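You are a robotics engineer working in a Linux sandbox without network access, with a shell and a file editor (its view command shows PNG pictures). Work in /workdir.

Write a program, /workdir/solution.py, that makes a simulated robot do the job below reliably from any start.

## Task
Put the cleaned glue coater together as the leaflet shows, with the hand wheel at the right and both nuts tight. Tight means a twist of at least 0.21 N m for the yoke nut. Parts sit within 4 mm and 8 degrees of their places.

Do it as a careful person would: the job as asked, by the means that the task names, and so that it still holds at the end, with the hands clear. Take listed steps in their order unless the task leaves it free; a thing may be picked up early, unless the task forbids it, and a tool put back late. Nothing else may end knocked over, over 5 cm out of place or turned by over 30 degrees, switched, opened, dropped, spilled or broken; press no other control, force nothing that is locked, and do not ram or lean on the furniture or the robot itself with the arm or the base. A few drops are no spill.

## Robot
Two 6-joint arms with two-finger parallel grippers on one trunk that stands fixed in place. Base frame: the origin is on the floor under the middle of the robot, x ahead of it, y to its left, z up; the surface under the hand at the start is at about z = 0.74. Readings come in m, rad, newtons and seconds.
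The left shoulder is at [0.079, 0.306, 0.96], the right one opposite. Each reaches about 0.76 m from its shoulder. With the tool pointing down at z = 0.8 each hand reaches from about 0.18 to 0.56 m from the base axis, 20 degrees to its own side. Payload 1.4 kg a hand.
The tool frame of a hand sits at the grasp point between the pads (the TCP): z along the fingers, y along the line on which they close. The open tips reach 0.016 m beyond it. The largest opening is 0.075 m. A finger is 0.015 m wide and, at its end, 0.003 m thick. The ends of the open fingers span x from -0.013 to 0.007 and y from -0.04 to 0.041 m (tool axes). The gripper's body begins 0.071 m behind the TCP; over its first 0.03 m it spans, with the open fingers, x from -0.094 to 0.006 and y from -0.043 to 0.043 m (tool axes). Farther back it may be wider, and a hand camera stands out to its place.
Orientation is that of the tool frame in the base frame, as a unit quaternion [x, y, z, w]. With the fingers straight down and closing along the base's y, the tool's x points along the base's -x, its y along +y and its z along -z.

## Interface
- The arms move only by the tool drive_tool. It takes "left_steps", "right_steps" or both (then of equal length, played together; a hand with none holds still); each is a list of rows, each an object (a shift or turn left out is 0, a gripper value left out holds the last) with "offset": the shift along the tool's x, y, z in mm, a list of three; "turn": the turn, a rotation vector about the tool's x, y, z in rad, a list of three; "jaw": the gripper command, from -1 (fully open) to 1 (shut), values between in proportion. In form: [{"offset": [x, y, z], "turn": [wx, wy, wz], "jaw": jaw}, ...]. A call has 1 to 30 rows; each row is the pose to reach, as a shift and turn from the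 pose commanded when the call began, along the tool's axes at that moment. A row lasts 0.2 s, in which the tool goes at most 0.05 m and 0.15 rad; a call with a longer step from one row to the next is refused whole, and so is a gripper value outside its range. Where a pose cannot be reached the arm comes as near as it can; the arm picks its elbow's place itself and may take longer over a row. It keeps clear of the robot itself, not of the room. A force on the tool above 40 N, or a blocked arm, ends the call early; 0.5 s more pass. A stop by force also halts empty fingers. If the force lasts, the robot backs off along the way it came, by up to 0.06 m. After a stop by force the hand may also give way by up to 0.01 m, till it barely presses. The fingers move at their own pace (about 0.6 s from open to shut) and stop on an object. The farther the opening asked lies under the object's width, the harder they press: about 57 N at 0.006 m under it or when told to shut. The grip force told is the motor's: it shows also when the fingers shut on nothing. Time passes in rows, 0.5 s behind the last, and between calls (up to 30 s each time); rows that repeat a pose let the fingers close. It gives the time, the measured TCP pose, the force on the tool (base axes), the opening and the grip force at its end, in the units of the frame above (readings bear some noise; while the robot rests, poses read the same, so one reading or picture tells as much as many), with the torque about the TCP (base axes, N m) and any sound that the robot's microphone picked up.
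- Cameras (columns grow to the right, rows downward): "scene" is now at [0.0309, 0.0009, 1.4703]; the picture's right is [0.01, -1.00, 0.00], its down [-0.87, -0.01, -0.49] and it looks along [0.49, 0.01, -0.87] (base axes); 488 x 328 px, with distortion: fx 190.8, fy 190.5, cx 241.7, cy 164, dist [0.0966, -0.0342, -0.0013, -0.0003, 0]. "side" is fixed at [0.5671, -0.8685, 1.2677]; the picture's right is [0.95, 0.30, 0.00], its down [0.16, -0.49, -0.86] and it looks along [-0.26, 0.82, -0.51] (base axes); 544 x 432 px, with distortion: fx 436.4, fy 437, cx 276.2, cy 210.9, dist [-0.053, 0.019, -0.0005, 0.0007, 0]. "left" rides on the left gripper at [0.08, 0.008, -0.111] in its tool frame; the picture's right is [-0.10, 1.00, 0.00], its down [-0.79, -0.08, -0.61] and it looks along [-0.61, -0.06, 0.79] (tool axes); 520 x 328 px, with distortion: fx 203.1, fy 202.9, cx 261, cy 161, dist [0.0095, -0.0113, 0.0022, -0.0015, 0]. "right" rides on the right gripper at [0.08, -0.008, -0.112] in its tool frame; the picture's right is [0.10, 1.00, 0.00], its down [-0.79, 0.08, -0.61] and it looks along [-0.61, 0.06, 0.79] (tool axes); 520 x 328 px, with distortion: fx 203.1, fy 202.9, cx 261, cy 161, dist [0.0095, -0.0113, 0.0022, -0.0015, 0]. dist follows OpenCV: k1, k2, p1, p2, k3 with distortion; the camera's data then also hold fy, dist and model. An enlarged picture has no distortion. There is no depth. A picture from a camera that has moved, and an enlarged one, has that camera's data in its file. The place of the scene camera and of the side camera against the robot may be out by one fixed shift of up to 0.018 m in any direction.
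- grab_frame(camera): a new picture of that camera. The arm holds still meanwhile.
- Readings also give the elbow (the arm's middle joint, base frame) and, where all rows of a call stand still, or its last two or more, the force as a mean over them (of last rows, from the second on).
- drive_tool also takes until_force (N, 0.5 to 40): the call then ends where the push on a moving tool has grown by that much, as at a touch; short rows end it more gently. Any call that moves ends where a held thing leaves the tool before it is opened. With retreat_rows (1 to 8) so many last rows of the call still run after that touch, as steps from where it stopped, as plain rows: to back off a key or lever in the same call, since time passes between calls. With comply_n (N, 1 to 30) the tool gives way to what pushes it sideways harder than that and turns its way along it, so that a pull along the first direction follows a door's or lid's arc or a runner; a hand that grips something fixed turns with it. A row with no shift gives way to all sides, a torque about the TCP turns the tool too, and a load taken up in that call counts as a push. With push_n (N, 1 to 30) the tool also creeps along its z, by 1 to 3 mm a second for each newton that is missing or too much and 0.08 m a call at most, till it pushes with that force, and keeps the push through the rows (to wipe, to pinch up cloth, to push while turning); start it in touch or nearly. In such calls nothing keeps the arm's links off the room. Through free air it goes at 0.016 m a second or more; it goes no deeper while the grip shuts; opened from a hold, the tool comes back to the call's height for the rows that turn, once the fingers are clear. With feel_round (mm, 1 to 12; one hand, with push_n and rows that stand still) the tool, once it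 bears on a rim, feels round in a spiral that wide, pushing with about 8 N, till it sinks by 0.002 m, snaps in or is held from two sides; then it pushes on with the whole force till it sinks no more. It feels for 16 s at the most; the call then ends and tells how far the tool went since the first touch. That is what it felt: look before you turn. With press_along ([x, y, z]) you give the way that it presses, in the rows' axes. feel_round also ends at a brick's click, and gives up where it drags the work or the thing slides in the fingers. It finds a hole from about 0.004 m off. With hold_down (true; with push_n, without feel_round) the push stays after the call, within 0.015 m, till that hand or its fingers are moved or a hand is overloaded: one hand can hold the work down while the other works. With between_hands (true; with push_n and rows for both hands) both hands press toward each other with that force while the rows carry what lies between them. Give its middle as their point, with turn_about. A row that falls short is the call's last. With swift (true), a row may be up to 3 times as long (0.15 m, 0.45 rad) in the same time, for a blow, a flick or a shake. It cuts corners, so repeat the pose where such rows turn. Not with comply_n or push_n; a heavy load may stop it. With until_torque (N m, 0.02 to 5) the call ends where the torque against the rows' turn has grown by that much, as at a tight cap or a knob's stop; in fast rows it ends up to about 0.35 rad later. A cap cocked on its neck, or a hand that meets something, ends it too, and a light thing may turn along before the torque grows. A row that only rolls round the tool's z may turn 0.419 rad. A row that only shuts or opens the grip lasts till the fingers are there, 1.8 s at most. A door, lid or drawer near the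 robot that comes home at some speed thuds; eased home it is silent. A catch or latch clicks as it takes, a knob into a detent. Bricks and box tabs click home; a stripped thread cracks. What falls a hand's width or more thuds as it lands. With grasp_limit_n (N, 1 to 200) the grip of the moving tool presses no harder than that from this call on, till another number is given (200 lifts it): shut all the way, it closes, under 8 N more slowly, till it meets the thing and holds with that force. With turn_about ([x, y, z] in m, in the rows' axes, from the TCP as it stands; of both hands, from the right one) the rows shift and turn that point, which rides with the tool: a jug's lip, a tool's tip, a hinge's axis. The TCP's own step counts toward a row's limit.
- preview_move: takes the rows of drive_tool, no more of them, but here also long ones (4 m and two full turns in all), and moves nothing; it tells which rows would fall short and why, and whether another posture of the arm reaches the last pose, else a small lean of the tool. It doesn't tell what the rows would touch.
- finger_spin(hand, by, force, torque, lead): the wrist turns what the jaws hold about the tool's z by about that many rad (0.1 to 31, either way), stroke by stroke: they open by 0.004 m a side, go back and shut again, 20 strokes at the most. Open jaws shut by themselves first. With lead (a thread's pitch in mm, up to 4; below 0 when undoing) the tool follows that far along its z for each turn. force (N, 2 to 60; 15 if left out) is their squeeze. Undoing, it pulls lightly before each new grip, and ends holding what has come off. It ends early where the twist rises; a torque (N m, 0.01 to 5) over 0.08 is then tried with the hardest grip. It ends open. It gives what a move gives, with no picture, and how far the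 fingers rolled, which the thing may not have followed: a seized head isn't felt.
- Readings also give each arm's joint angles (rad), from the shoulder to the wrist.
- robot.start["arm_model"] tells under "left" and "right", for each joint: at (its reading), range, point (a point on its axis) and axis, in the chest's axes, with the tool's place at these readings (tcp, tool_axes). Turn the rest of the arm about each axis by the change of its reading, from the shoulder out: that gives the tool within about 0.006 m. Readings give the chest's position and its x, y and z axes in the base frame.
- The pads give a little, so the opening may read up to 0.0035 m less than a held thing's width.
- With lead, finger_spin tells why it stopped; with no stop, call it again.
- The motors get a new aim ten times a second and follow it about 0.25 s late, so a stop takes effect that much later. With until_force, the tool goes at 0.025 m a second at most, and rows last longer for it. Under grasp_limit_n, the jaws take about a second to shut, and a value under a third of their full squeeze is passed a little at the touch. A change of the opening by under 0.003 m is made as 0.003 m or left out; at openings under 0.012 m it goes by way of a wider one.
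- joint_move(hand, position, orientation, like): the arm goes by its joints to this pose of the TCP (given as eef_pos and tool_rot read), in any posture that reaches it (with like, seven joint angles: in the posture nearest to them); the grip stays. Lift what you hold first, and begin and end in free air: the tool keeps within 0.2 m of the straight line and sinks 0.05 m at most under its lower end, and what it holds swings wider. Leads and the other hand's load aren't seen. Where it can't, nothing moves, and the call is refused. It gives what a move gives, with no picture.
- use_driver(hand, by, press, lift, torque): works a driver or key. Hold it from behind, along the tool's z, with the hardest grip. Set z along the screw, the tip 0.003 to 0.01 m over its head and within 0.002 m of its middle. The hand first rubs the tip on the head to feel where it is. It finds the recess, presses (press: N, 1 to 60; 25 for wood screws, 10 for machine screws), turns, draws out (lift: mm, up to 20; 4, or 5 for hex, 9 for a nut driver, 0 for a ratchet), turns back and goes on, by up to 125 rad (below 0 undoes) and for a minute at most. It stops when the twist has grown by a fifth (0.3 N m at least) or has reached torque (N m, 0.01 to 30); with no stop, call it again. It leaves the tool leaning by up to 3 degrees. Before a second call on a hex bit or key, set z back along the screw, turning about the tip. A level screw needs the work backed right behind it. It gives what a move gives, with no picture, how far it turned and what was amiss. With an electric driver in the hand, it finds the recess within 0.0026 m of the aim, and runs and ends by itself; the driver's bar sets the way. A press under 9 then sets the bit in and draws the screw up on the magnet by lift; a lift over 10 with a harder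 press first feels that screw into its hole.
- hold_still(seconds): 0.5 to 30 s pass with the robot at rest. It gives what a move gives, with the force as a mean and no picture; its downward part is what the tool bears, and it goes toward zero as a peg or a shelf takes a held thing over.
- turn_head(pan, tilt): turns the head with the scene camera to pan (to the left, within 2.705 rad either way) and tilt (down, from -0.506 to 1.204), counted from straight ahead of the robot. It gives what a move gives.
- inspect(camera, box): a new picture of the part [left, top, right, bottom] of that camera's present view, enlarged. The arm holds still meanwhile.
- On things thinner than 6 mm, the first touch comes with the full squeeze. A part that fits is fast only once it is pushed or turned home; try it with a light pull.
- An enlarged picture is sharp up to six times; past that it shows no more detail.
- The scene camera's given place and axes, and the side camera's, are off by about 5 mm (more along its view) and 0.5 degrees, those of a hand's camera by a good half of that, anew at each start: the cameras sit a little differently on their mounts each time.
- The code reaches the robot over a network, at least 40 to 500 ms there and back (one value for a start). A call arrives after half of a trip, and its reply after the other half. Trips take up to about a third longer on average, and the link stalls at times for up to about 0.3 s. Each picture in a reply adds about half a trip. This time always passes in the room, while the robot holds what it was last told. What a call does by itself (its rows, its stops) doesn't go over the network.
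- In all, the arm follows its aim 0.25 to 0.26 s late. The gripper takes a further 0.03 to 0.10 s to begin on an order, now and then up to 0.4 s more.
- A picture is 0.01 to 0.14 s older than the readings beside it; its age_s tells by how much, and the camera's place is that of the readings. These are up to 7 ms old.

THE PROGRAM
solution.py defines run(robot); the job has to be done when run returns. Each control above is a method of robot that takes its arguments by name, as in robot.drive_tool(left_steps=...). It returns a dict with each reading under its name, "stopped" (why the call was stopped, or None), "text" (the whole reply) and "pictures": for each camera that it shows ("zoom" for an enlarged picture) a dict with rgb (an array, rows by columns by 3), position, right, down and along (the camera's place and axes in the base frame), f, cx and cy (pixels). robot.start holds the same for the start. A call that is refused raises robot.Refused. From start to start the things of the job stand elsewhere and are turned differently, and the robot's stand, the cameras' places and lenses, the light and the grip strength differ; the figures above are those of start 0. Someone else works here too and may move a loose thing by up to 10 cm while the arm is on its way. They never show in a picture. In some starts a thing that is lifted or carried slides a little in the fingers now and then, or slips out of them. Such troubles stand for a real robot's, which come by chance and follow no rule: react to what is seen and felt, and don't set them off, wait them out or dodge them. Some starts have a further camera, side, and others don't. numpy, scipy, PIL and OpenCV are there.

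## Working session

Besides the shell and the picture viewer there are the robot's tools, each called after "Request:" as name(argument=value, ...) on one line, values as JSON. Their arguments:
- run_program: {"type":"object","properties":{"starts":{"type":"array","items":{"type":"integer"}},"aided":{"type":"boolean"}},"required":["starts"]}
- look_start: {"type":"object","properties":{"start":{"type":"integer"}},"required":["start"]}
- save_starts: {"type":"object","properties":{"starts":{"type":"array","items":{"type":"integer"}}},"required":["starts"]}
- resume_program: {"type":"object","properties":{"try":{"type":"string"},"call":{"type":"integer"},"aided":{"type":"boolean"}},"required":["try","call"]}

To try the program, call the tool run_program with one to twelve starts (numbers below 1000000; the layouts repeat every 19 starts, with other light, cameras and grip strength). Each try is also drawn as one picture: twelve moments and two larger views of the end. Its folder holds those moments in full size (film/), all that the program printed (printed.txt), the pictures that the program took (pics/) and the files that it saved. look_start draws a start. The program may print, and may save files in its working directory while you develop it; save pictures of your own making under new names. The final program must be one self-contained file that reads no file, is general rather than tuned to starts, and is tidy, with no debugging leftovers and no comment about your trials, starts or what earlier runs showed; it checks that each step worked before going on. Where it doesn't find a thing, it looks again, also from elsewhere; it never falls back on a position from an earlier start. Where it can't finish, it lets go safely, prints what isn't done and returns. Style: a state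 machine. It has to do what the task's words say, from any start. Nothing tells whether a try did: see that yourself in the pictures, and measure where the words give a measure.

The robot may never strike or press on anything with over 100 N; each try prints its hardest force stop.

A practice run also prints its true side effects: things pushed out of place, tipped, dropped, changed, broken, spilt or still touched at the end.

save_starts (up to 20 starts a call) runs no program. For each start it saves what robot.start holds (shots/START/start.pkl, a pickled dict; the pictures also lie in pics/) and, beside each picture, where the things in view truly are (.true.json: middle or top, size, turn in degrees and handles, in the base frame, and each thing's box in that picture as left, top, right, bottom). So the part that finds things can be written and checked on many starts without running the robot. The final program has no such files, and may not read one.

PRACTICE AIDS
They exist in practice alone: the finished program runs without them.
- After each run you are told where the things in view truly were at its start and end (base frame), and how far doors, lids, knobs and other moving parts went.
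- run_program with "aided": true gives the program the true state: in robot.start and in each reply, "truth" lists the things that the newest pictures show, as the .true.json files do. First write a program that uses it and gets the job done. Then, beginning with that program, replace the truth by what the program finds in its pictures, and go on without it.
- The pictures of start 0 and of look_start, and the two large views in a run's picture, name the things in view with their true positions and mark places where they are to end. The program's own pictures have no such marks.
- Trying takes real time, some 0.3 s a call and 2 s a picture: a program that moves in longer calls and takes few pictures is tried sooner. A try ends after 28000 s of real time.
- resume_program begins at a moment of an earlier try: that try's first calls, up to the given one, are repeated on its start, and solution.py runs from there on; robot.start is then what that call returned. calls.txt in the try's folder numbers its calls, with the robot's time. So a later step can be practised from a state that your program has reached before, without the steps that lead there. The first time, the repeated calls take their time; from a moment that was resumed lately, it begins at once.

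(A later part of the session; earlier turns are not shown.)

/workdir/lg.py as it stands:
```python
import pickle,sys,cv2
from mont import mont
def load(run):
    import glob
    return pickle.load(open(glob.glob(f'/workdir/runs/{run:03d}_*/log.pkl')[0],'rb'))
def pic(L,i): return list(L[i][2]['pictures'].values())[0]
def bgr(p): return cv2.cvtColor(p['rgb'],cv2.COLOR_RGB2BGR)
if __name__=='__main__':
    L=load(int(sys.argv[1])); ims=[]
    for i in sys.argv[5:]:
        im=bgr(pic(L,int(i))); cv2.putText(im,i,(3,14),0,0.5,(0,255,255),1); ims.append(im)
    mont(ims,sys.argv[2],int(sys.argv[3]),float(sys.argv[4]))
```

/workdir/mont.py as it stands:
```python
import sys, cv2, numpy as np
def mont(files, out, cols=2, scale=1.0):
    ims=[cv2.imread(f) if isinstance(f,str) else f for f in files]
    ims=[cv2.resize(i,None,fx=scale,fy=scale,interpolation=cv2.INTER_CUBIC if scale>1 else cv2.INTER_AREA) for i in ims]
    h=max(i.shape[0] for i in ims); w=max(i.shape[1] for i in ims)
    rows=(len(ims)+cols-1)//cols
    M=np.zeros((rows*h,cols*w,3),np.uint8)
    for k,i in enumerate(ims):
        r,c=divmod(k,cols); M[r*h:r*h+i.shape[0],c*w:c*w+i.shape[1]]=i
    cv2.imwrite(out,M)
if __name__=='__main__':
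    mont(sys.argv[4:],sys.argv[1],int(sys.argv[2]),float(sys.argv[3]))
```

```bash
cd /workdir && cat src/a_geom.py && cat dev.py
```

```text
"""Puts the glue coater together as its leaflet shows.

Every part is known by its shape alone.  The head camera finds the parts, a
hand's camera measures each one before it is gripped and again, against the
frame, before it is fitted.  A state machine takes the leaflet's steps in
order and checks each of them in a picture.
"""
import itertools

import cv2
import numpy as np
from scipy.spatial import ConvexHull, cKDTree
from scipy.spatial.transform import Rotation

MM = 1e-3
DEG = np.pi / 180
EX, EY, EZ = np.eye(3)


# ---------------------------------------------------------------- poses

def rot(vector):
    """Rotation matrix of a rotation vector."""
    return cv2.Rodrigues(np.asarray(vector, float).reshape(3, 1))[0]


def rotvec(matrix):
    return Rotation.from_matrix(matrix[:3, :3]).as_rotvec()


def angle_between(A, B):
    """Angle by which the axes of two poses differ."""
    trace = np.sum(A[:3, :3] * B[:3, :3])
    return float(np.arccos(np.clip((trace - 1) / 2, -1, 1)))


def pose(p=(0, 0, 0), R=None):
    T = np.eye(4)
    T[:3, 3] = p
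    if R is not None:
        T[:3, :3] = R
    return T


def turn(axis, angle):
    return pose(R=rot(np.asarray(axis, float) * angle))


def inv(T):
    """Inverse of a pose or of a stack of poses."""
    back = np.zeros_like(T)
    back[..., :3, :3] = np.swapaxes(T[..., :3, :3], -1, -2)
    back[..., :3, 3] = -np.einsum("...ji,...j->...i", T[..., :3, :3], T[..., :3, 3])
    back[..., 3, 3] = 1
    return back


def apply(T, points):
    return np.asarray(points) @ T[:3, :3].T + T[:3, 3]


def shifted(T, by):
    """A pose, or a stack of poses, moved along the outer axes."""
    moved = T.copy()
    moved[..., :3, 3] += by
    return moved


def backed(T, by):
    """A pose, or a stack of poses, drawn back along its own z."""
    return shifted(T, -by * T[..., :3, 2])


def about(point, R):
    """The motion that turns space about a point."""
    return pose(point - R @ point, R)


def nudged(T, step):
    """The pose moved by a shift and a turn about its origin (outer axes)."""
    return pose(T[:3, 3] + step[:3], rot(step[3:]) @ T[:3, :3])


def step_between(A, B):
    """The shift and turn that nudge A into B."""
    return np.r_[B[:3, 3] - A[:3, 3], rotvec(B[:3, :3] @ A[:3, :3].T)]


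def blend(A, B, share):
    return nudged(A, step_between(A, B) * share)


def unit(v):
    v = np.asarray(v, float)
    return v / np.maximum(np.linalg.norm(v, axis=-1, keepdims=True), 1e-12)


def norm(v):
    return float(np.linalg.norm(v))


def wrap(angle):
    return (angle + np.pi) % (2 * np.pi) - np.pi


def yaw_of(T):
    return float(np.arctan2(T[1, 0], T[0, 0]))


def swing(a, b):
    """The shortest rotation that takes direction a to direction b."""
    a, b = unit(a), unit(b)
    axis = np.cross(a, b)
    if norm(axis) < 1e-9:
        axis = np.cross(a, EX if abs(a[0]) < 0.9 else EY) * 1e-9
    return rot(unit(axis * 1e9) * np.arctan2(norm(axis), a @ b))


# ---------------------------------------------------------------- shapes

def box(x0, x1, y0, y1, z0, z1):
    """Corners of a box (all shapes are given in mm)."""
    return np.array(list(itertools.product((x0, x1), (y0, y1), (z0, z1))), float)


def ring(radius, sides=32):
    a = np.arange(sides) * 2 * np.pi / sides
    return radius * np.c_[np.cos(a), np.sin(a)]


def lathe(profile, at=(0, 0), sides=32):
    """Corners of a convex turned piece along z; profile: (z, radius) pairs."""
    return np.vstack([np.c_[ring(r, sides) + at, np.full(sides, z)] for z, r in profile])


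def shaft(x0, x1, radius, sides=32):
    """Corners of a cylinder along x."""
    return lathe(((x0, radius), (x1, radius)), sides=sides)[:, [2, 0, 1]]


def slab(levels):
    """Corners of a piece with oblong sections; levels: (z, x0, x1, y0, y1)."""
    return np.array([(x, y, z) for z, *ends in levels for x in ends[:2] for y in ends[2:]], float)


def rim(radius, z, at=(0, 0)):
    """The upper or lower edge of a hole along z, as a closed line."""
    return np.c_[ring(radius, 24) + at, np.full(24, z)]


class Shape:
    """A solid made of convex pieces, with points spread along its edges."""

    def __init__(self, pieces, lines=(), spacing=1.5, rounding=0.0):
        self.pieces = [np.asarray(p, float) * MM for p in pieces]
        self.spacing = spacing * MM
        faces, edges = zip(*(self._hull(p) for p in self.pieces))
        self.planes = np.vstack(faces)
        self.first = np.cumsum([0] + [len(f) for f in faces[:-1]])
        self.corners = np.vstack(self.pieces)
        self.low, self.high = self.corners.min(0), self.corners.max(0)
        self.radius = float(np.linalg.norm(self.corners, axis=1).max())
        radii = np.broadcast_to(rounding, len(edges)) * MM
        rows = [self._outer(self._spread(e), k, radii[k]) for k, e in enumerate(edges)]
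        for points, normal in lines:
            points = np.asarray(points, float) * MM
            ends = np.roll(points, -1, 0)
            rows.append(self._spread([(a, b, normal, normal) for a, b in zip(points, ends)]))
        rows = np.vstack(rows)
        self.points, self.tangents = rows[:, 0:3], rows[:, 3:6]
        self.left, self.right, self.length = rows[:, 6:9], rows[:, 9:12], rows[:, 12]
        self.smooth, self.rounding = rows[:, 13] > 0, rows[:, 14]

    @staticmethod
    def _hull(corners):
        hull = ConvexHull(corners)
        planes = hull.equations
        key = planes * (1, 1, 1, 100)
        label = (np.abs(key[:, None] - key[None]).max(2) < 1e-4).argmax(1)
        edges = []
        for i, near in enumerate(hull.neighbors):
            for k, j in enumerate(near):
                if i < j and label[i] != label[j]:
                    a, b = corners[np.delete(hull.simplices[i], k)]
                    edges.append((a, b, planes[i, :3], planes[j, :3]))
        return planes[np.unique(label)], edges

    def _spread(self, edges):
        rows = []
        for a, b, left, right in edges:
            length = norm(b - a)
            count = max(1, round(length / self.spacing))
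            along = (np.arange(count)[:, None] + 0.5) / count
            smooth = 0.93 < np.dot(left, right) < 1 - 1e-9
            rest = np.r_[(b - a) / length, left, right, length / count, smooth, 0]
            rows.append(np.c_[a + along * (b - a), np.tile(rest, (count, 1))])
        return np.vstack(rows)

    def _outer(self, rows, piece, rounding):
        """Drops edge points that lie in the solid or on a seam of two pieces."""
        u = rows[:, 6:9]
        v = np.cross(rows[:, 3:6], u)
        a = (np.arange(24)[:, None, None] + 0.5) * np.pi / 12
        around = rows[:, :3] + 0.3 * MM * (np.cos(a) * u + np.sin(a) * v)
        inside = (self._depths(around.reshape(-1, 3)) < 1e-7).reshape(24, len(rows), -1)
        own, every = inside[:, :, piece].sum(0), inside.any(2).sum(0)
        seam = (every > own) & ((every >= 11) & (every <= 14) | (rows[:, 13] > 0))
        rows[:, 14] = rounding * (every == own) * (np.abs(np.sum(u * rows[:, 9:12], 1)) < 0.1)
        return rows[(every < 23) & ~seam]

    def _depths(self, points):
        beyond = points @ self.planes[:, :3].T + self.planes[:, 3]
        return np.maximum.reduceat(beyond, self.first, axis=1)

    def clearance(self, points):
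        """How far points lie outside the solid, at least (below 0: inside)."""
        return self._depths(points).min(1)

    def skin(self, spacing):
        """Points spread over the surface, the edges included."""
        points = []
        for corners in self.pieces:
            for triangle in corners[ConvexHull(corners).simplices]:
                sides = np.linalg.norm(np.roll(triangle, 1, 0) - np.roll(triangle, 2, 0), axis=1)
                a, b, c = np.roll(triangle, -sides.argmax(), 0)
                u, v = np.meshgrid(*(np.linspace(0, 1, int(2 * norm(p - a) / spacing) + 2) for p in (b, c)))
                within = u + v <= 1 + 1e-9
                points.append(a + np.outer(u[within], b - a) + np.outer(v[within], c - a))
        points = np.vstack(points)
        points = points[np.argsort(-self._depths(points).min(1).round(4), kind="stable")]
        points = np.vstack([self.points[~self.smooth], points[self.clearance(points) > -0.5 * MM]])
        return points[np.unique(np.floor(points / spacing + 0.37), axis=0, return_index=True)[1]]

    def hides(self, points, eye, swell=-0.15 * MM):
        """Which points the solid hides from an eye."""
        if not len(points):
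            return np.zeros(0, bool)
        start = (points @ self.planes[:, :3].T + (self.planes[:, 3] - swell)).astype(np.float32)
        end = (self.planes[:, :3] @ eye + self.planes[:, 3] - swell).astype(np.float32)
        with np.errstate(divide="ignore", invalid="ignore"):
            cross = start / (start - end)
        enter = np.where(start > 0, np.where(end > 0, 2, cross), 0)
        leave = np.where((end > 0) & (start <= 0), cross, 1)
        enter = np.maximum.reduceat(enter, self.first, axis=1)
        leave = np.minimum.reduceat(leave, self.first, axis=1)
        return (enter < leave).any(1)

    def seen_from(self, eye, most=None):
        """The edge points that an eye sees: index, place, length and whether on an outline."""
        ray = eye - self.points
        a = np.einsum("ij,ij->i", ray, self.left) > 0
        b = np.einsum("ij,ij->i", ray, self.right) > 0
        index = np.flatnonzero(np.where(self.smooth, a != b, a | b))
        weight = self.length[index]
        if most and len(index) > most:
            total = np.cumsum(weight)
            marks = (np.arange(most) + 0.5) * total[-1] / most
            chosen, counts = np.unique(np.searchsorted(total, marks), return_counts=True)
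            index, weight = index[chosen], counts * total[-1] / most
        free = ~self.hides(self.points[index], eye)
        index, outline = index[free], (a != b)[index[free]]
        corner = self.left[index] + self.right[index]
        graze = unit(np.cross(ray[index], self.tangents[index]))
        graze *= np.sign(np.sum(graze * corner, 1, keepdims=True))
        bulge = np.where(outline[:, None], graze, unit(corner))
        points = self.points[index] + self.rounding[index, None] * (bulge - corner)
        return index, points, weight[free], outline
import glob,sys,pickle
_src=''.join(open(f).read() for f in sorted(glob.glob('/workdir/src/[a-z]_*.py')))
exec(compile(_src,'/workdir/built.py','exec'),globals())
open('/workdir/built.py','w').write(_src)
from mont import mont
from lg import load,pic
np.set_printoptions(precision=4,suppress=True,linewidth=170)
def draw(view,items,scale=2,screens=(),col=(0,255,255),im=None,crop=None):
    if im is None: im=cv2.resize(cv2.cvtColor(view.rgb,cv2.COLOR_RGB2BGR),None,fx=scale,fy=scale,interpolation=cv2.INTER_CUBIC)
    allp=[]
    for k,(shape,T) in enumerate(items):
        e=Edges(view,shape,T,list(screens)+[(s,p,-0.15e-3) for j,(s,p) in enumerate(items) if j!=k],most=None)
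        for p in e.pixels: cv2.circle(im,tuple(int(round(v*8)) for v in ((p+0.5)*scale-0.5)),6,col,-1,cv2.LINE_AA,3)
        allp+=list(e.pixels)
    if crop and allp:
        a=np.array(allp)*scale; lo=np.maximum(a.min(0)-crop,0).astype(int); hi=(a.max(0)+crop).astype(int)
        im=im[lo[1]:hi[1],lo[0]:hi[0]]
    return im
def tpose(t): return pose(t['centre'],rot(EZ*t['yaw']*DEG))
def mm(s): return np.r_[s[:3]*1000,s[3:]/DEG].round(2)
```

```bash
cd /workdir && cat src/b_parts.py src/c_see.py
```

```text
# ---------------------------------------------------------------- the gripper

TIP = 16 * MM
WIDEST = 75 * MM
FINGER_LEVELS = ((16, -6, 5.5, 0.2, 2.9), (-9.4, -24.8, 5.5, 0.3, 7.2), (-34, -47.2, 6, 2, 16.6),
                 (-52, -74, 7, 2, 25), (-56, -95, 7, 2, 26), (-71, -95, 7, 0, 27))
FINGER = [slab(FINGER_LEVELS[k:k + 2]) for k in range(5)]
PALM = [box(-85, 0, -43, 43, -71, -61), box(-96, 8, -45, 45, -90, -71),
        box(-96, -70, -19, 19, -116, -90), box(-20, 80, -14, 14, -132, -116),
        lathe(((-195, 32), (-90, 32)), (-44, 0), 12),
        np.array([(87 + x, y, -122 + z) for x, z in ring(20, 4) for y in (-23, 23)])]
FINGER_ENDS = {s: Shape([p * (1, s, 1) for p in FINGER[:2]], spacing=1) for s in (-1, 1)}
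FINGER_SCREENS = {s: Shape([p * (1, s, 1) for p in FINGER], spacing=50) for s in (-1, 1)}
PALM_SCREEN = Shape(PALM[:2], spacing=50)


class Field:
    """How far each point round a solid lies from it, looked up in a grid."""

    FAR = 25 * MM

    def __init__(self, pieces, cell):
        self.cell = cell
        corners = np.vstack(pieces) * MM
        self.low = corners.min(0) - self.FAR
        size = np.ceil((corners.max(0) + self.FAR - self.low) / cell).astype(int)
        self.grid = np.full(size, self.FAR, np.float32)
        for piece in pieces:
            solid = Shape([piece], spacing=50)
            first = ((solid.low - self.FAR - self.low) / cell).astype(int)
            last = np.minimum(((solid.high + self.FAR - self.low) / cell).astype(int), size)
            x, y, z = np.ix_(*(self.low[k] + (np.arange(first[k], last[k]) + 0.5) * cell for k in range(3)))
            part = self.grid[tuple(map(slice, first, last))]
            beyond = np.maximum(np.maximum(abs(x - np.clip(x, solid.low[0], solid.high[0])),
                                           abs(y - np.clip(y, solid.low[1], solid.high[1]))),
                                abs(z - np.clip(z, solid.low[2], solid.high[2])))
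            beyond[beyond == 0] = -1
            for a, b, c, d in solid.planes:
                np.maximum(beyond, a * x + b * y + c * z + d, out=beyond)
            np.minimum(part, beyond, out=part)
        self.grid[[0, -1]] = self.grid[:, [0, -1]] = self.grid[:, :, [0, -1]] = self.FAR

    def __call__(self, x, y, z):
        index = [np.clip(((v - low) / self.cell).astype(np.int32), 0, n - 1)
                 for v, low, n in zip((x, y, z), self.low, self.grid.shape)]
        return self.grid[index[0], index[1], index[2]]


FINGER_FIELD, PALM_FIELD = Field(FINGER, 1 * MM), Field(PALM, 2 * MM)
FINGER_CORNERS, PALM_CORNERS = np.vstack(FINGER) * MM, np.vstack(PALM) * MM


def gripper_clearance(tools, gaps, points):
    """For each tool pose and opening, how far the gripper stays from the points."""
    gaps = np.broadcast_to(gaps, len(tools))
    least = np.full(len(tools), Field.FAR)
    chunk = max(1, 400000 // max(len(points), 1))
    for k in range(0, len(tools) if len(points) else 0, chunk):
        back = inv(tools[k:k + chunk]).astype(np.float32)
        x, y, z = np.moveaxis(back[:, :3, :3] @ points.T.astype(np.float32) + back[:, :3, 3:], 1, 0)
        finger = FINGER_FIELD(x, np.abs(y) - gaps[k:k + chunk, None].astype(np.float32) / 2, z)
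        least[k:k + chunk] = np.minimum(finger, PALM_FIELD(x, y, z)).min(1)
    return least


def gripper_corners(tools, gaps):
    """The corners of the gripper for each tool pose and opening."""
    half = np.broadcast_to(gaps, len(tools))[:, None, None] / 2 * EY
    fingers = FINGER_CORNERS + half
    local = np.concatenate([fingers, fingers * (1, -1, 1), PALM_CORNERS + 0 * half], 1)
    return local @ np.swapaxes(tools[:, :3, :3], 1, 2) + tools[:, None, :3, 3]


def gripper_screens(tool, gap, swell=1.2 * MM):
    """The gripper as something that hides things from a camera."""
    fingers = [(FINGER_SCREENS[s], tool @ pose(s * gap / 2 * EY), swell) for s in (-1, 1)]
    return fingers + [(PALM_SCREEN, tool, swell)]


# ---------------------------------------------------------------- the parts
# Each part has the frame's axes when it is in place: x along the rollers
# toward the hand wheel, y toward the back, z up.

SIDES = (-1, 1)
POST_X, STUD_Y, POST_TOP, STUD_TOP, SOCKET_Y, SOCKET_TOP = 78, 22, 121.5, 148, -54, 26


def frame_shape():
    rounded, sharp = [box(-100, 100, -80.3, 44.7, 0, 12)], []
    for s in SIDES:
        rounded.append(box(72 * s, 84 * s, -32, 32, 12, 25.7))
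        for t in SIDES:
            rounded.append(box(72 * s, 84 * s, 12.2 * t, 32 * t, 25.7, POST_TOP))
            radius, top = (3.7, STUD_TOP) if s == t else (3.5, 133.5)
            sharp.append(lathe(((POST_TOP, radius), (top - 1.7, radius), (top, 2.5)),
                               (POST_X * s, STUD_Y * t), 20))
        sharp += [box(-30, 30, 29.8 * s, 31.4 * s, 12, 16), box(60.3 * s, 61.9 * s, -14.5, 14.5, 12, 16),
                  box(20.3 * s, 24.5 * s, SOCKET_Y - 16.5, SOCKET_Y + 16.5, 12, SOCKET_TOP),
                  box(-20.3, 20.3, SOCKET_Y + 12.4 * s, SOCKET_Y + 16.5 * s, 12, SOCKET_TOP)]
    return Shape(rounded + sharp, spacing=2, rounding=[1.8] * len(rounded) + [0] * len(sharp))


def grooved(solid_z, groove_z, radius=5.4):
    """A bearing's body between two levels, with a half-round groove at the second."""
    a = np.linspace(-np.pi / 2, np.pi / 2, 7)
    y, z = radius * np.sin(a), groove_z + np.sign(solid_z - groove_z) * radius * np.cos(a)
    return [box(-10, 10, radius * s, 11.7 * s, solid_z, groove_z) for s in SIDES] + [
        np.array([(x, y[k], level) for x in (-10, 10) for k in (i, i + 1) for level in (solid_z, z[k])])
        for i in range(6)]


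def flanges(z0, z1):
    return [box(6.65 * s, 10 * s, 11.7 * t, 16 * t, z0, z1) for s in SIDES for t in SIDES]


def roller(half, right_end):
    return ([shaft(-half, half, 20, 48), shaft(-94, -67, 4.9, 20), shaft(67, right_end, 4.9, 20)]
            + [shaft(half * s, 67 * s, 7.2, 20) for s in SIDES])


def trough_shape():
    walls = [box(-58.5, 58.5, 26.6 * s, 28 * s, -9.6, 11) for s in SIDES]
    ends = [box(57.1 * s, 58.5 * s, -26.6, 26.6, -9.6, 11) for s in SIDES]
    return Shape([box(-58.5, 58.5, -28, 28, -11, -9.6)] + walls + ends, spacing=2)


def yoke_shape():
    holes = [(rim(4.4, 4 * u, (POST_X * s, STUD_Y * t)), u * EZ) for s in SIDES for t in SIDES for u in SIDES]
    ends = [box(64.7 * s, 91 * s, -34, 34, -4, 4) for s in SIDES]
    return Shape([box(-64.7, 64.7, -14.2, 14.2, -4, 4)] + ends, holes)


def turns(axis, count):
    return [turn(axis, 2 * np.pi * k / count) for k in range(count)]


def with_flip(alike, axis):
    return alike + [S @ turn(axis, np.pi) for S in alike]


class Hold:
    """Two opposite faces that the fingers can close on (mm).

    anchors lie midway between the faces; depths say how far along the fingers
    an anchor may lie; cants are the angles by which the fingers may be askew
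    about the part's x.
    """

    def __init__(self, axis, width, anchors, depths, worth=0.0, area=110, cants=(0,), spare=9):
        self.axis, self.width, self.anchors = axis, width * MM, np.array(anchors, float) * MM
        self.depths, self.worth, self.area = np.array(depths) * MM, worth, area * MM ** 2
        self.cants, self.spare = np.array(cants) * DEG, spare * MM


class Kind:
    """A sort of part: its shape, its symmetry, how it may be held and how it may lie."""

    def __init__(self, name, shape, alike, holds, downs=(), mass=0.03):
        self.name, self.shape, self.alike, self.holds = name, shape, np.array(alike), holds
        self.mass = mass
        self.rests = [pose(R=swing(down, -EZ)) for down in [-EZ, *downs]]
        self.cloud = shape.skin(4 * MM)
        self._grips = None

    @property
    def grips(self):
        if self._grips is None:
            self._grips = Grips(self)
        return self._grips

    def lowest(self, T):
        return float(apply(T, self.shape.corners)[:, 2].min())

    def nearest(self, T, other):
        """Of the poses that look like T, the one turned most like the other."""
        return max(T @ self.alike, key=lambda A: np.sum(A[:3, :3] * other[:3, :3]))


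def along_x(reach, step, y=0, z=0):
    return [(x, y, z) for x in range(-reach, reach + 1, step)]


def bearing_holds(levels, height, middle=0):
    depths = (4, 9, 12, 15, 18)
    return [Hold(EX, 20, [(0, y, z) for z in levels for y in (-6, 0, 6)], depths, area=150),
            Hold(EY, 32, [(8.3 * s, 0, z) for z in levels for s in SIDES], (6, 9, 12, 14), -0.8, 80),
            Hold(EZ, height, [(0, 11 * s, middle) for s in SIDES], (4, 9, 13), -0.4, 100)]


FRAME = Kind("frame", frame_shape(), [np.eye(4)],
             [Hold(EX, 49, [(0, SOCKET_Y, 20)], (10, 12, 14), area=150),
              Hold(EY, 33, [(0, SOCKET_Y, 20)], (10, 12, 14), area=150)], mass=0)
TROUGH = Kind("trough", trough_shape(), turns(EZ, 2),
              [Hold(EY, 56, along_x(30, 15, z=4), (7, 11), area=160),
               Hold(EY, 1.4, along_x(30, 15, 27.3, 5), (9, 12), -0.4, 140),
               Hold(EX, 1.4, [(57.8, 0, 5)], (9, 12), -0.6, 140)], [EZ], mass=0.1)
LOWER = Kind("lower bearing", Shape(grooved(-8, 8) + flanges(-8, 8), spacing=1), turns(EZ, 2),
             bearing_holds([0], 16), [EZ, EX, EY], mass=0.06)
MIDDLE = Kind("middle bearing", Shape(grooved(0, 21) + grooved(0, -21) + flanges(-21, 21), spacing=1),
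              with_flip(turns(EZ, 2), EX), bearing_holds([0, 12], 42), [EX, EY])
UPPER = Kind("upper bearing", Shape(grooved(3.4, -12.5) + flanges(-12.5, 3.4)
                                    + [lathe(((3.4, 3.5), (10.4, 3.5), (12.5, 2.55)), sides=20)], spacing=1),
             turns(EZ, 2), bearing_holds([-4.5], 16, -4.5), [EX, EY, (0, 0.58, 0.81), (0.81, 0, 0.58)])
SLEEVE = Kind("sleeve", Shape([lathe(((-10, 8), (10, 8)))], [(rim(3.9, 10 * s), s * EZ) for s in SIDES], 1),
              with_flip(turns(EZ, 36), EX),
              [Hold(EY, 16, [(0, 0, z) for z in (-4, 0, 4)], (2, 6, 9, 12), area=90, spare=7),
               Hold(EZ, 20, [(0, 0, 0)], (6, 10), -0.6, 80)], [EX], mass=0.01)
NUT = Kind("nut", Shape([lathe(((-2.1, 15), (8, 15)), sides=12), lathe(((-8, 8.3), (-2.1, 8.3)), sides=24)],
                        [(rim(4.2, 8 * s), s * EZ) for s in SIDES], 1), turns(EZ, 36),
           [Hold(EY, 29.4, [(0, 0, 3)], (4, 7, 10, 12), area=50)], [EZ, (0.67, 0, -0.74)], mass=0.06)
STEEL = Kind("steel roller", Shape(roller(52.7, 106.7) + [shaft(106.7, 116, 24, 48)], spacing=2), turns(EX, 36),
             [Hold(EY, 40, along_x(40, 10), (4, 9), spare=10)], mass=0.5)
RUBBER = Kind("rubber roller", Shape(roller(53.7, 94), spacing=2), with_flip(turns(EX, 36), EZ),
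              [Hold(EY, 40, along_x(40, 10), (4, 9), spare=10)], mass=0.25)
YOKE = Kind("yoke", yoke_shape(), with_flip(turns(EZ, 2), EX),
            [Hold(EY, 28.4, along_x(40, 20), (8, 11, 14), area=100, cants=(-24, -16, -8, 0, 8, 16, 24)),
             Hold(EX, 26.3, [(77.85, 25, 0)], (8, 11, 14), -0.8, 90)], mass=0.15)
FEED = Kind("feed table", Shape([box(-50, 50, -22, 22, 21.1, 24.5), box(-19.8, 19.8, -11.8, 11.8, -24.5, 21.1)],
                                spacing=2), turns(EZ, 2),
            [Hold(EY, 44, along_x(30, 15, z=22.8), (3, 7, 10), -0.2, 50, (-16, -8, 0, 8, 16)),
             Hold(EX, 39.6, [(0, 0, z) for z in (-12, -3, 6, 13)], (6, 11), area=150),
             Hold(EY, 23.6, [(8, 0, z) for z in (-12, -3, 6)], (6, 11), area=150),
             Hold(EZ, 3.4, [(38, -14, 22.8), (38, 14, 22.8), (38, 0, 22.8)], (6,), -0.8, 150)],
            [EZ, (0.835, 0, -0.55), (0, 0.976, -0.218)], mass=0.1)
STANDS = Shape([box(73 * s, 83 * s, -14, 14, -28, 6) for s in SIDES], spacing=4).skin(4 * MM)


class Grips:
    """All ways to hold a kind of part: tool poses in the part's axes, and their worth."""

    def __init__(self, kind):
        found = [self._on(kind, hold) for hold in kind.holds]
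        G, width, spare, worth = (np.concatenate(column) for column in zip(*found))
        probe = np.sin(np.arange(16.0)).reshape(4, 4) * (1, 1, 1, 30)
        marks = np.einsum("sij,njk,ik->sn", kind.alike, G, probe).min(0)
        keep = np.unique(marks.round(6), return_index=True)[1]
        keep = keep[gripper_clearance(G[keep], width[keep] + 8 * MM, kind.cloud) > 2.4 * MM]
        self.G, self.width, self.worth = G[keep], width[keep], worth[keep]
        self.opening = np.minimum(self.width + 2 * spare[keep], WIDEST)

    @staticmethod
    def _on(kind, hold):
        u, v = np.roll(hold.axis, 1), np.roll(hold.axis, 2)
        steps = np.arange(-26, 26.1, 1.3) * MM
        a = np.arange(72)[:, None] * 5 * DEG
        rows = []
        for anchor, sign, cant in itertools.product(hold.anchors, SIDES, hold.cants):
            face = anchor + (steps[:, None, None] * u + steps[:, None] * v).reshape(-1, 3)
            for side in SIDES:
                face = face[kind.shape.clearance(face + side * (hold.width / 2 - 0.6 * MM) * hold.axis) <= 0]
            z = np.cos(a) * u + np.sin(a) * v
            y = np.tile(sign * hold.axis, (len(z), 1))
            axes = np.stack([np.cross(y, z), y, z], 2)
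            sunk = hold.width / 2 * abs(np.tan(cant))
            for depth in hold.depths:
                local = (face - anchor) @ axes + (-1.5 * MM, 0, depth)
                behind = TIP - local[..., 2]
                pad = ((behind > 0.5 * MM) & (behind < 28 * MM) & (local[..., 0] < 5.5 * MM)
                       & (local[..., 0] > -6 * MM - 0.73 * behind))
                count = pad.sum(1)
                middle = (pad @ face) / np.maximum(count, 1)[:, None]
                lever = np.linalg.norm(np.cross(middle, hold.axis), axis=1)
                cover = np.minimum(count * (1.3 * MM) ** 2 / hold.area, 1)
                worth = (hold.worth - 2 * (1 - cover) - lever * (10 + 60 * kind.mass)
                         - (0.3 + 1.5 * abs(cant)) * (cant != 0))
                G = np.tile(np.eye(4), (len(z), 1, 1))
                G[:, :3, :3] = rot(cant * EX) @ axes
                G[:, :3, 3] = anchor - G[:, :3, :3] @ (-1.5 * MM, 0, depth - sunk)
                good = (cover > 0.45) & ((cant == 0) | (np.abs(z[:, 0]) < 0.8))
                rows.append((G[good], worth[good]))
        G, worth = (np.concatenate(column) for column in zip(*rows))
        return G, np.full(len(G), hold.width), np.full(len(G), hold.spare), worth


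# ---------------------------------------------------------------- pictures

class View:
    """A picture without distortion and the pose of its camera."""

    def __init__(self, picture, camera=None):
        self.rgb = picture["rgb"]
        self.f = float(picture["f"])
        self.centre = np.array([picture["cx"], picture["cy"]], float)
        self.size = np.array(self.rgb.shape[1::-1])
        self.T = camera_pose(picture) if camera is None else camera
        self._tones = {}

    @property
    def eye(self):
        return self.T[:3, 3]

    def project(self, points):
        local = (np.asarray(points) - self.eye) @ self.T[:3, :3]
        depth = np.maximum(local[..., 2], 1e-3)
        return self.centre + self.f * local[..., :2] / depth[..., None], depth

    def ray(self, pixel):
        flat = (np.asarray(pixel, float) - self.centre) / self.f
        return unit(np.concatenate([flat, np.ones_like(flat[..., :1])], -1) @ self.T[:3, :3].T)

    def on_level(self, pixel, z):
        """Where the rays of pixels meet a level plane."""
        ray = self.ray(pixel)
        return self.eye + ray * ((z - self.eye[2]) / np.minimum(ray[..., 2:], -1e-3))

    def within(self, pixels, margin=2):
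        return np.all((pixels > margin) & (pixels < self.size - 1 - margin), axis=-1)

    def tones(self, blur=0.8):
        """Brightness and two colour differences, nearly free of the light's strength."""
        if blur not in self._tones:
            soft = cv2.GaussianBlur(self.rgb.astype(np.float32), (0, 0), blur)
            r, g, b = np.moveaxis(np.log(soft + 22), 2, 0)
            self._tones[blur] = np.dstack([(r + g + b) / 3, 1.6 * (r - g), 1.2 * ((r + g) / 2 - b)])
        return self._tones[blur]


def camera_pose(picture):
    u, _, v = np.linalg.svd(np.c_[picture["right"], picture["down"], picture["along"]])
    return pose(picture["position"], u @ v)


class Edges:
    """The edges of a placed shape as a view should show them."""

    def __init__(self, view, shape, T, screens=(), most=500):
        back = inv(T)
        index, points, weight, outline = shape.seen_from(apply(back, view.eye), most)
        points = apply(T, points)
        pixels, depth = view.project(points)
        keep = view.within(pixels) & (depth > 0.02)
        for other, place, swell in screens:
            back = inv(place)
            keep[keep] = ~other.hides(apply(back, points[keep]), apply(back, view.eye), swell)
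        self.index, self.outline = index[keep], outline[keep]
        self.points, self.pixels, self.depth = points[keep], pixels[keep], depth[keep]
        ahead = self.points + 1e-4 * shape.tangents[self.index] @ T[:3, :3].T
        along = (view.project(ahead)[0] - self.pixels) / 1e-4
        self.weight = weight[keep] * np.linalg.norm(along, axis=1)
        self.along = unit(along)
        self.across = self.along[:, ::-1] * (1, -1)

    def __len__(self):
        return len(self.index)

    def search(self, view, reach):
        """For each point the likeliest edge across it: offset (px) and firmness."""
        stride = max(1.0, reach / 8)
        count = int(np.ceil(reach / stride)) + 2
        steps = np.arange(-count, count + 1) * stride
        grid = (self.pixels[:, None, None] + steps[None, :, None, None] * self.across[:, None, None]
                + np.array([-1.5, 0, 1.5])[None, None, :, None] * stride * self.along[:, None, None])
        grid = grid.reshape(len(self), -1, 2).astype(np.float32)
        tones = view.tones(0.8 if stride < 1.5 else 1.6)
        strip = cv2.remap(tones, grid[..., 0], grid[..., 1], cv2.INTER_LINEAR,
                          borderMode=cv2.BORDER_REPLICATE).reshape(len(self), -1, 3, 3)
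        mean = strip.mean(2)
        rise = np.linalg.norm(mean[:, 2:] - mean[:, :-2], axis=2)
        slant = np.linalg.norm(strip[:, 1:-1, 2] - strip[:, 1:-1, 0], axis=2) / 1.5
        before, here, after = rise[:, :-2], rise[:, 1:-1], rise[:, 2:]
        peak = (here >= before) & (here > after)
        shift = 0.5 * (after - before) / np.maximum(2 * here - before - after, 1e-6)
        offsets = steps[2:-2] + np.clip(shift, -0.5, 0.5) * stride
        clear = np.maximum(here - 1.5 * slant[:, 1:-1], 0)
        firm = peak * clear ** 2 / (clear ** 2 + 0.05 ** 2)
        best = (firm * here ** 0.3 * np.exp(-1.5 * (offsets / reach) ** 2)).argmax(1)
        rows = np.arange(len(self))
        return offsets[rows, best], firm[rows, best]

    def slopes(self, view, origin):
        """How the offsets change with a shift and a turn about origin."""
        flat = (self.pixels - view.centre) / view.f
        local = np.c_[self.across, -np.einsum("ij,ij->i", self.across, flat)]
        push = local @ view.T[:3, :3].T * (view.f / self.depth)[:, None]
        return np.c_[push, np.cross(self.points - origin, push)]


class Fit:
    """A fitted pose, how sure it is, and how well the pictures bear it out."""

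    def __init__(self, T, information, found, expected):
        self.T, self.information = T, information
        self.found, self.expected = found, expected
        self.share = found / max(expected, 1e-9)
        self.score = found - 0.45 * expected


def prior(shift, turn_by, axes=None):
    """Information matrix of a pose known within so many m and rad."""
    spread = np.r_[np.broadcast_to(shift, 3), np.broadcast_to(turn_by, 3)].astype(float)
    frame = np.kron(np.eye(2), np.eye(3) if axes is None else axes[:3, :3])
    return frame @ np.diag(spread ** -2.0) @ frame.T


def fit(views, bodies, T, known=None, reach=3 * MM, screens=(), anchor=None, most=500):
    """Moves a rigid group of shapes till their edges lie on those in the views.

    bodies are (shape, pose in the group) pairs; screens are (shape, pose, swell)
    of things that may hide them; known is the information about anchor.
    """
    anchor = T if anchor is None else anchor
    known = prior(0.02, 0.3) if known is None else known
    scale = [v.f / norm(v.eye - T[:3, 3]) for v in views]
    reaches = [max(reach * s, 2.5) for s in scale]
    last = 0
    while last < 2:
        last += max(reaches) <= 2.5
        rows, found, expected = [], 0.0, 0.0
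        for view, wide in zip(views, reaches):
            for k, (shape, place) in enumerate(bodies):
                others = [(s, T @ p, -0.15 * MM) for j, (s, p) in enumerate(bodies) if j != k]
                edges = Edges(view, shape, T @ place, list(screens) + others, most)
                if not len(edges):
                    continue
                offset, firm = edges.search(view, wide)
                weight = edges.weight * np.where(edges.outline, 1.0, 0.6)
                found += weight @ (firm * np.exp(-0.5 * (offset / 1.2) ** 2))
                expected += weight.sum()
                rows.append(np.c_[edges.slopes(view, T[:3, 3]), offset,
                                  firm * weight / 12, np.full(len(edges), wide / 3.5)])
        if not rows:
            return Fit(T, known, 0.0, 0.0)
        rows = np.vstack(rows)
        slopes, offset, weight, noise = rows[:, :6], rows[:, 6], rows[:, 7], rows[:, 8]
        pull = step_between(T, anchor)
        step = np.zeros(6)
        for soft in (3.0, 2.0, 1.5, 1.2):
            miss = (offset - slopes @ step) / (noise * soft)
            trust = weight / noise ** 2 / (1 + miss ** 2) ** 2
            information = slopes.T @ (slopes * trust[:, None]) + known
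            step = np.linalg.solve(information, slopes.T @ (trust * offset) + known @ pull)
        T = nudged(T, step)
        reaches = [max(r * 0.65, 2.5) for r in reaches]
    return Fit(T, information, found, expected)


class Outlines:
    """A reduced picture's edges, sorted by direction, for sliding shapes over."""

    BINS = 12

    def __init__(self, view, shrink):
        self.view, self.shrink = view, max(shrink, 1.0)
        size = np.round(view.size / self.shrink).astype(int)
        self.ratio = size / view.size
        tones = cv2.resize(view.tones(max(0.8, round(0.4 * self.shrink, 1))), tuple(size),
                           interpolation=cv2.INTER_AREA)
        dx = cv2.Sobel(tones, cv2.CV_32F, 1, 0) / 4
        dy = cv2.Sobel(tones, cv2.CV_32F, 0, 1) / 4
        xx, yy, xy = (dx * dx).sum(2), (dy * dy).sum(2), (dx * dy).sum(2)
        rise = np.sqrt(np.hypot(xx - yy, 2 * xy))
        way = 0.5 * np.arctan2(2 * xy, xx - yy)
        cols, rows = np.meshgrid(*(np.arange(n, dtype=np.float32) for n in size))
        beside = [cv2.remap(rise, cols + s * np.cos(way), rows + s * np.sin(way), cv2.INTER_LINEAR,
                            borderMode=cv2.BORDER_REPLICATE) for s in (-1, 1)]
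        firm = (rise >= np.maximum(*beside)) * rise ** 2 / (rise ** 2 + 0.08 ** 2)
        maps = []
        for k in range(self.BINS):
            m = (firm * np.maximum(np.cos(2 * (way - k * np.pi / self.BINS)), 0) ** 3).astype(np.float32)
            near = cv2.dilate(m, np.ones((3, 3), np.uint8))
            far = cv2.dilate(m, cv2.getStructuringElement(cv2.MORPH_ELLIPSE, (5, 5)))
            maps.append(np.maximum(np.maximum(m, 0.8 * near), 0.45 * far))
        self.maps = np.array(maps) - 0.35
        self.pad = 0

    def slide(self, edges, span, stride=1):
        """Scores of the edges at shifts up to span px of the full picture."""
        count = int(span / self.shrink / stride) * stride
        if count + 1 > self.pad:
            self.pad = count + 1
            self.padded = np.pad(self.maps, ((0, 0), (self.pad,) * 2, (self.pad,) * 2),
                                 constant_values=-0.1)
        _, height, width = self.padded.shape
        steps = np.arange(-count, count + 1, stride)
        cells = np.round(np.vstack([(e.pixels + 0.5) * self.ratio - 0.5 for e in edges]))
        cells = cells.astype(int) + self.pad
        across = np.vstack([e.across for e in edges])
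        bins = np.round(np.arctan2(across[:, 1], across[:, 0]) * self.BINS / np.pi).astype(int)
        start = ((bins % self.BINS) * height + cells[:, 1]) * width + cells[:, 0]
        weight = np.concatenate([e.weight * np.where(e.outline, 1.0, 0.6) for e in edges])
        taken = self.padded.ravel()[start[:, None] + (steps[:, None] * width + steps).ravel()]
        scores = (weight.astype(np.float32) @ taken).reshape(len(steps), -1)
        return scores, steps

    def best(self, bodies, T, span, screens=(), most=160, stride=1):
        """Score and pose of a group's best place up to span m sideways from T."""
        view = self.view
        edges = [Edges(view, shape, T @ place, screens, most) for shape, place in bodies]
        if not sum(len(e) for e in edges):
            return -np.inf, T
        pixel, depth = view.project(T[:3, 3])
        scores, steps = self.slide(edges, span * view.f / depth, stride)
        row, col = np.unravel_index(scores.argmax(), scores.shape)
        moved = pixel + np.array([steps[col], steps[row]]) / self.ratio
        return float(scores[row, col]), about(view.eye, swing(view.ray(pixel), view.ray(moved))) @ T
```

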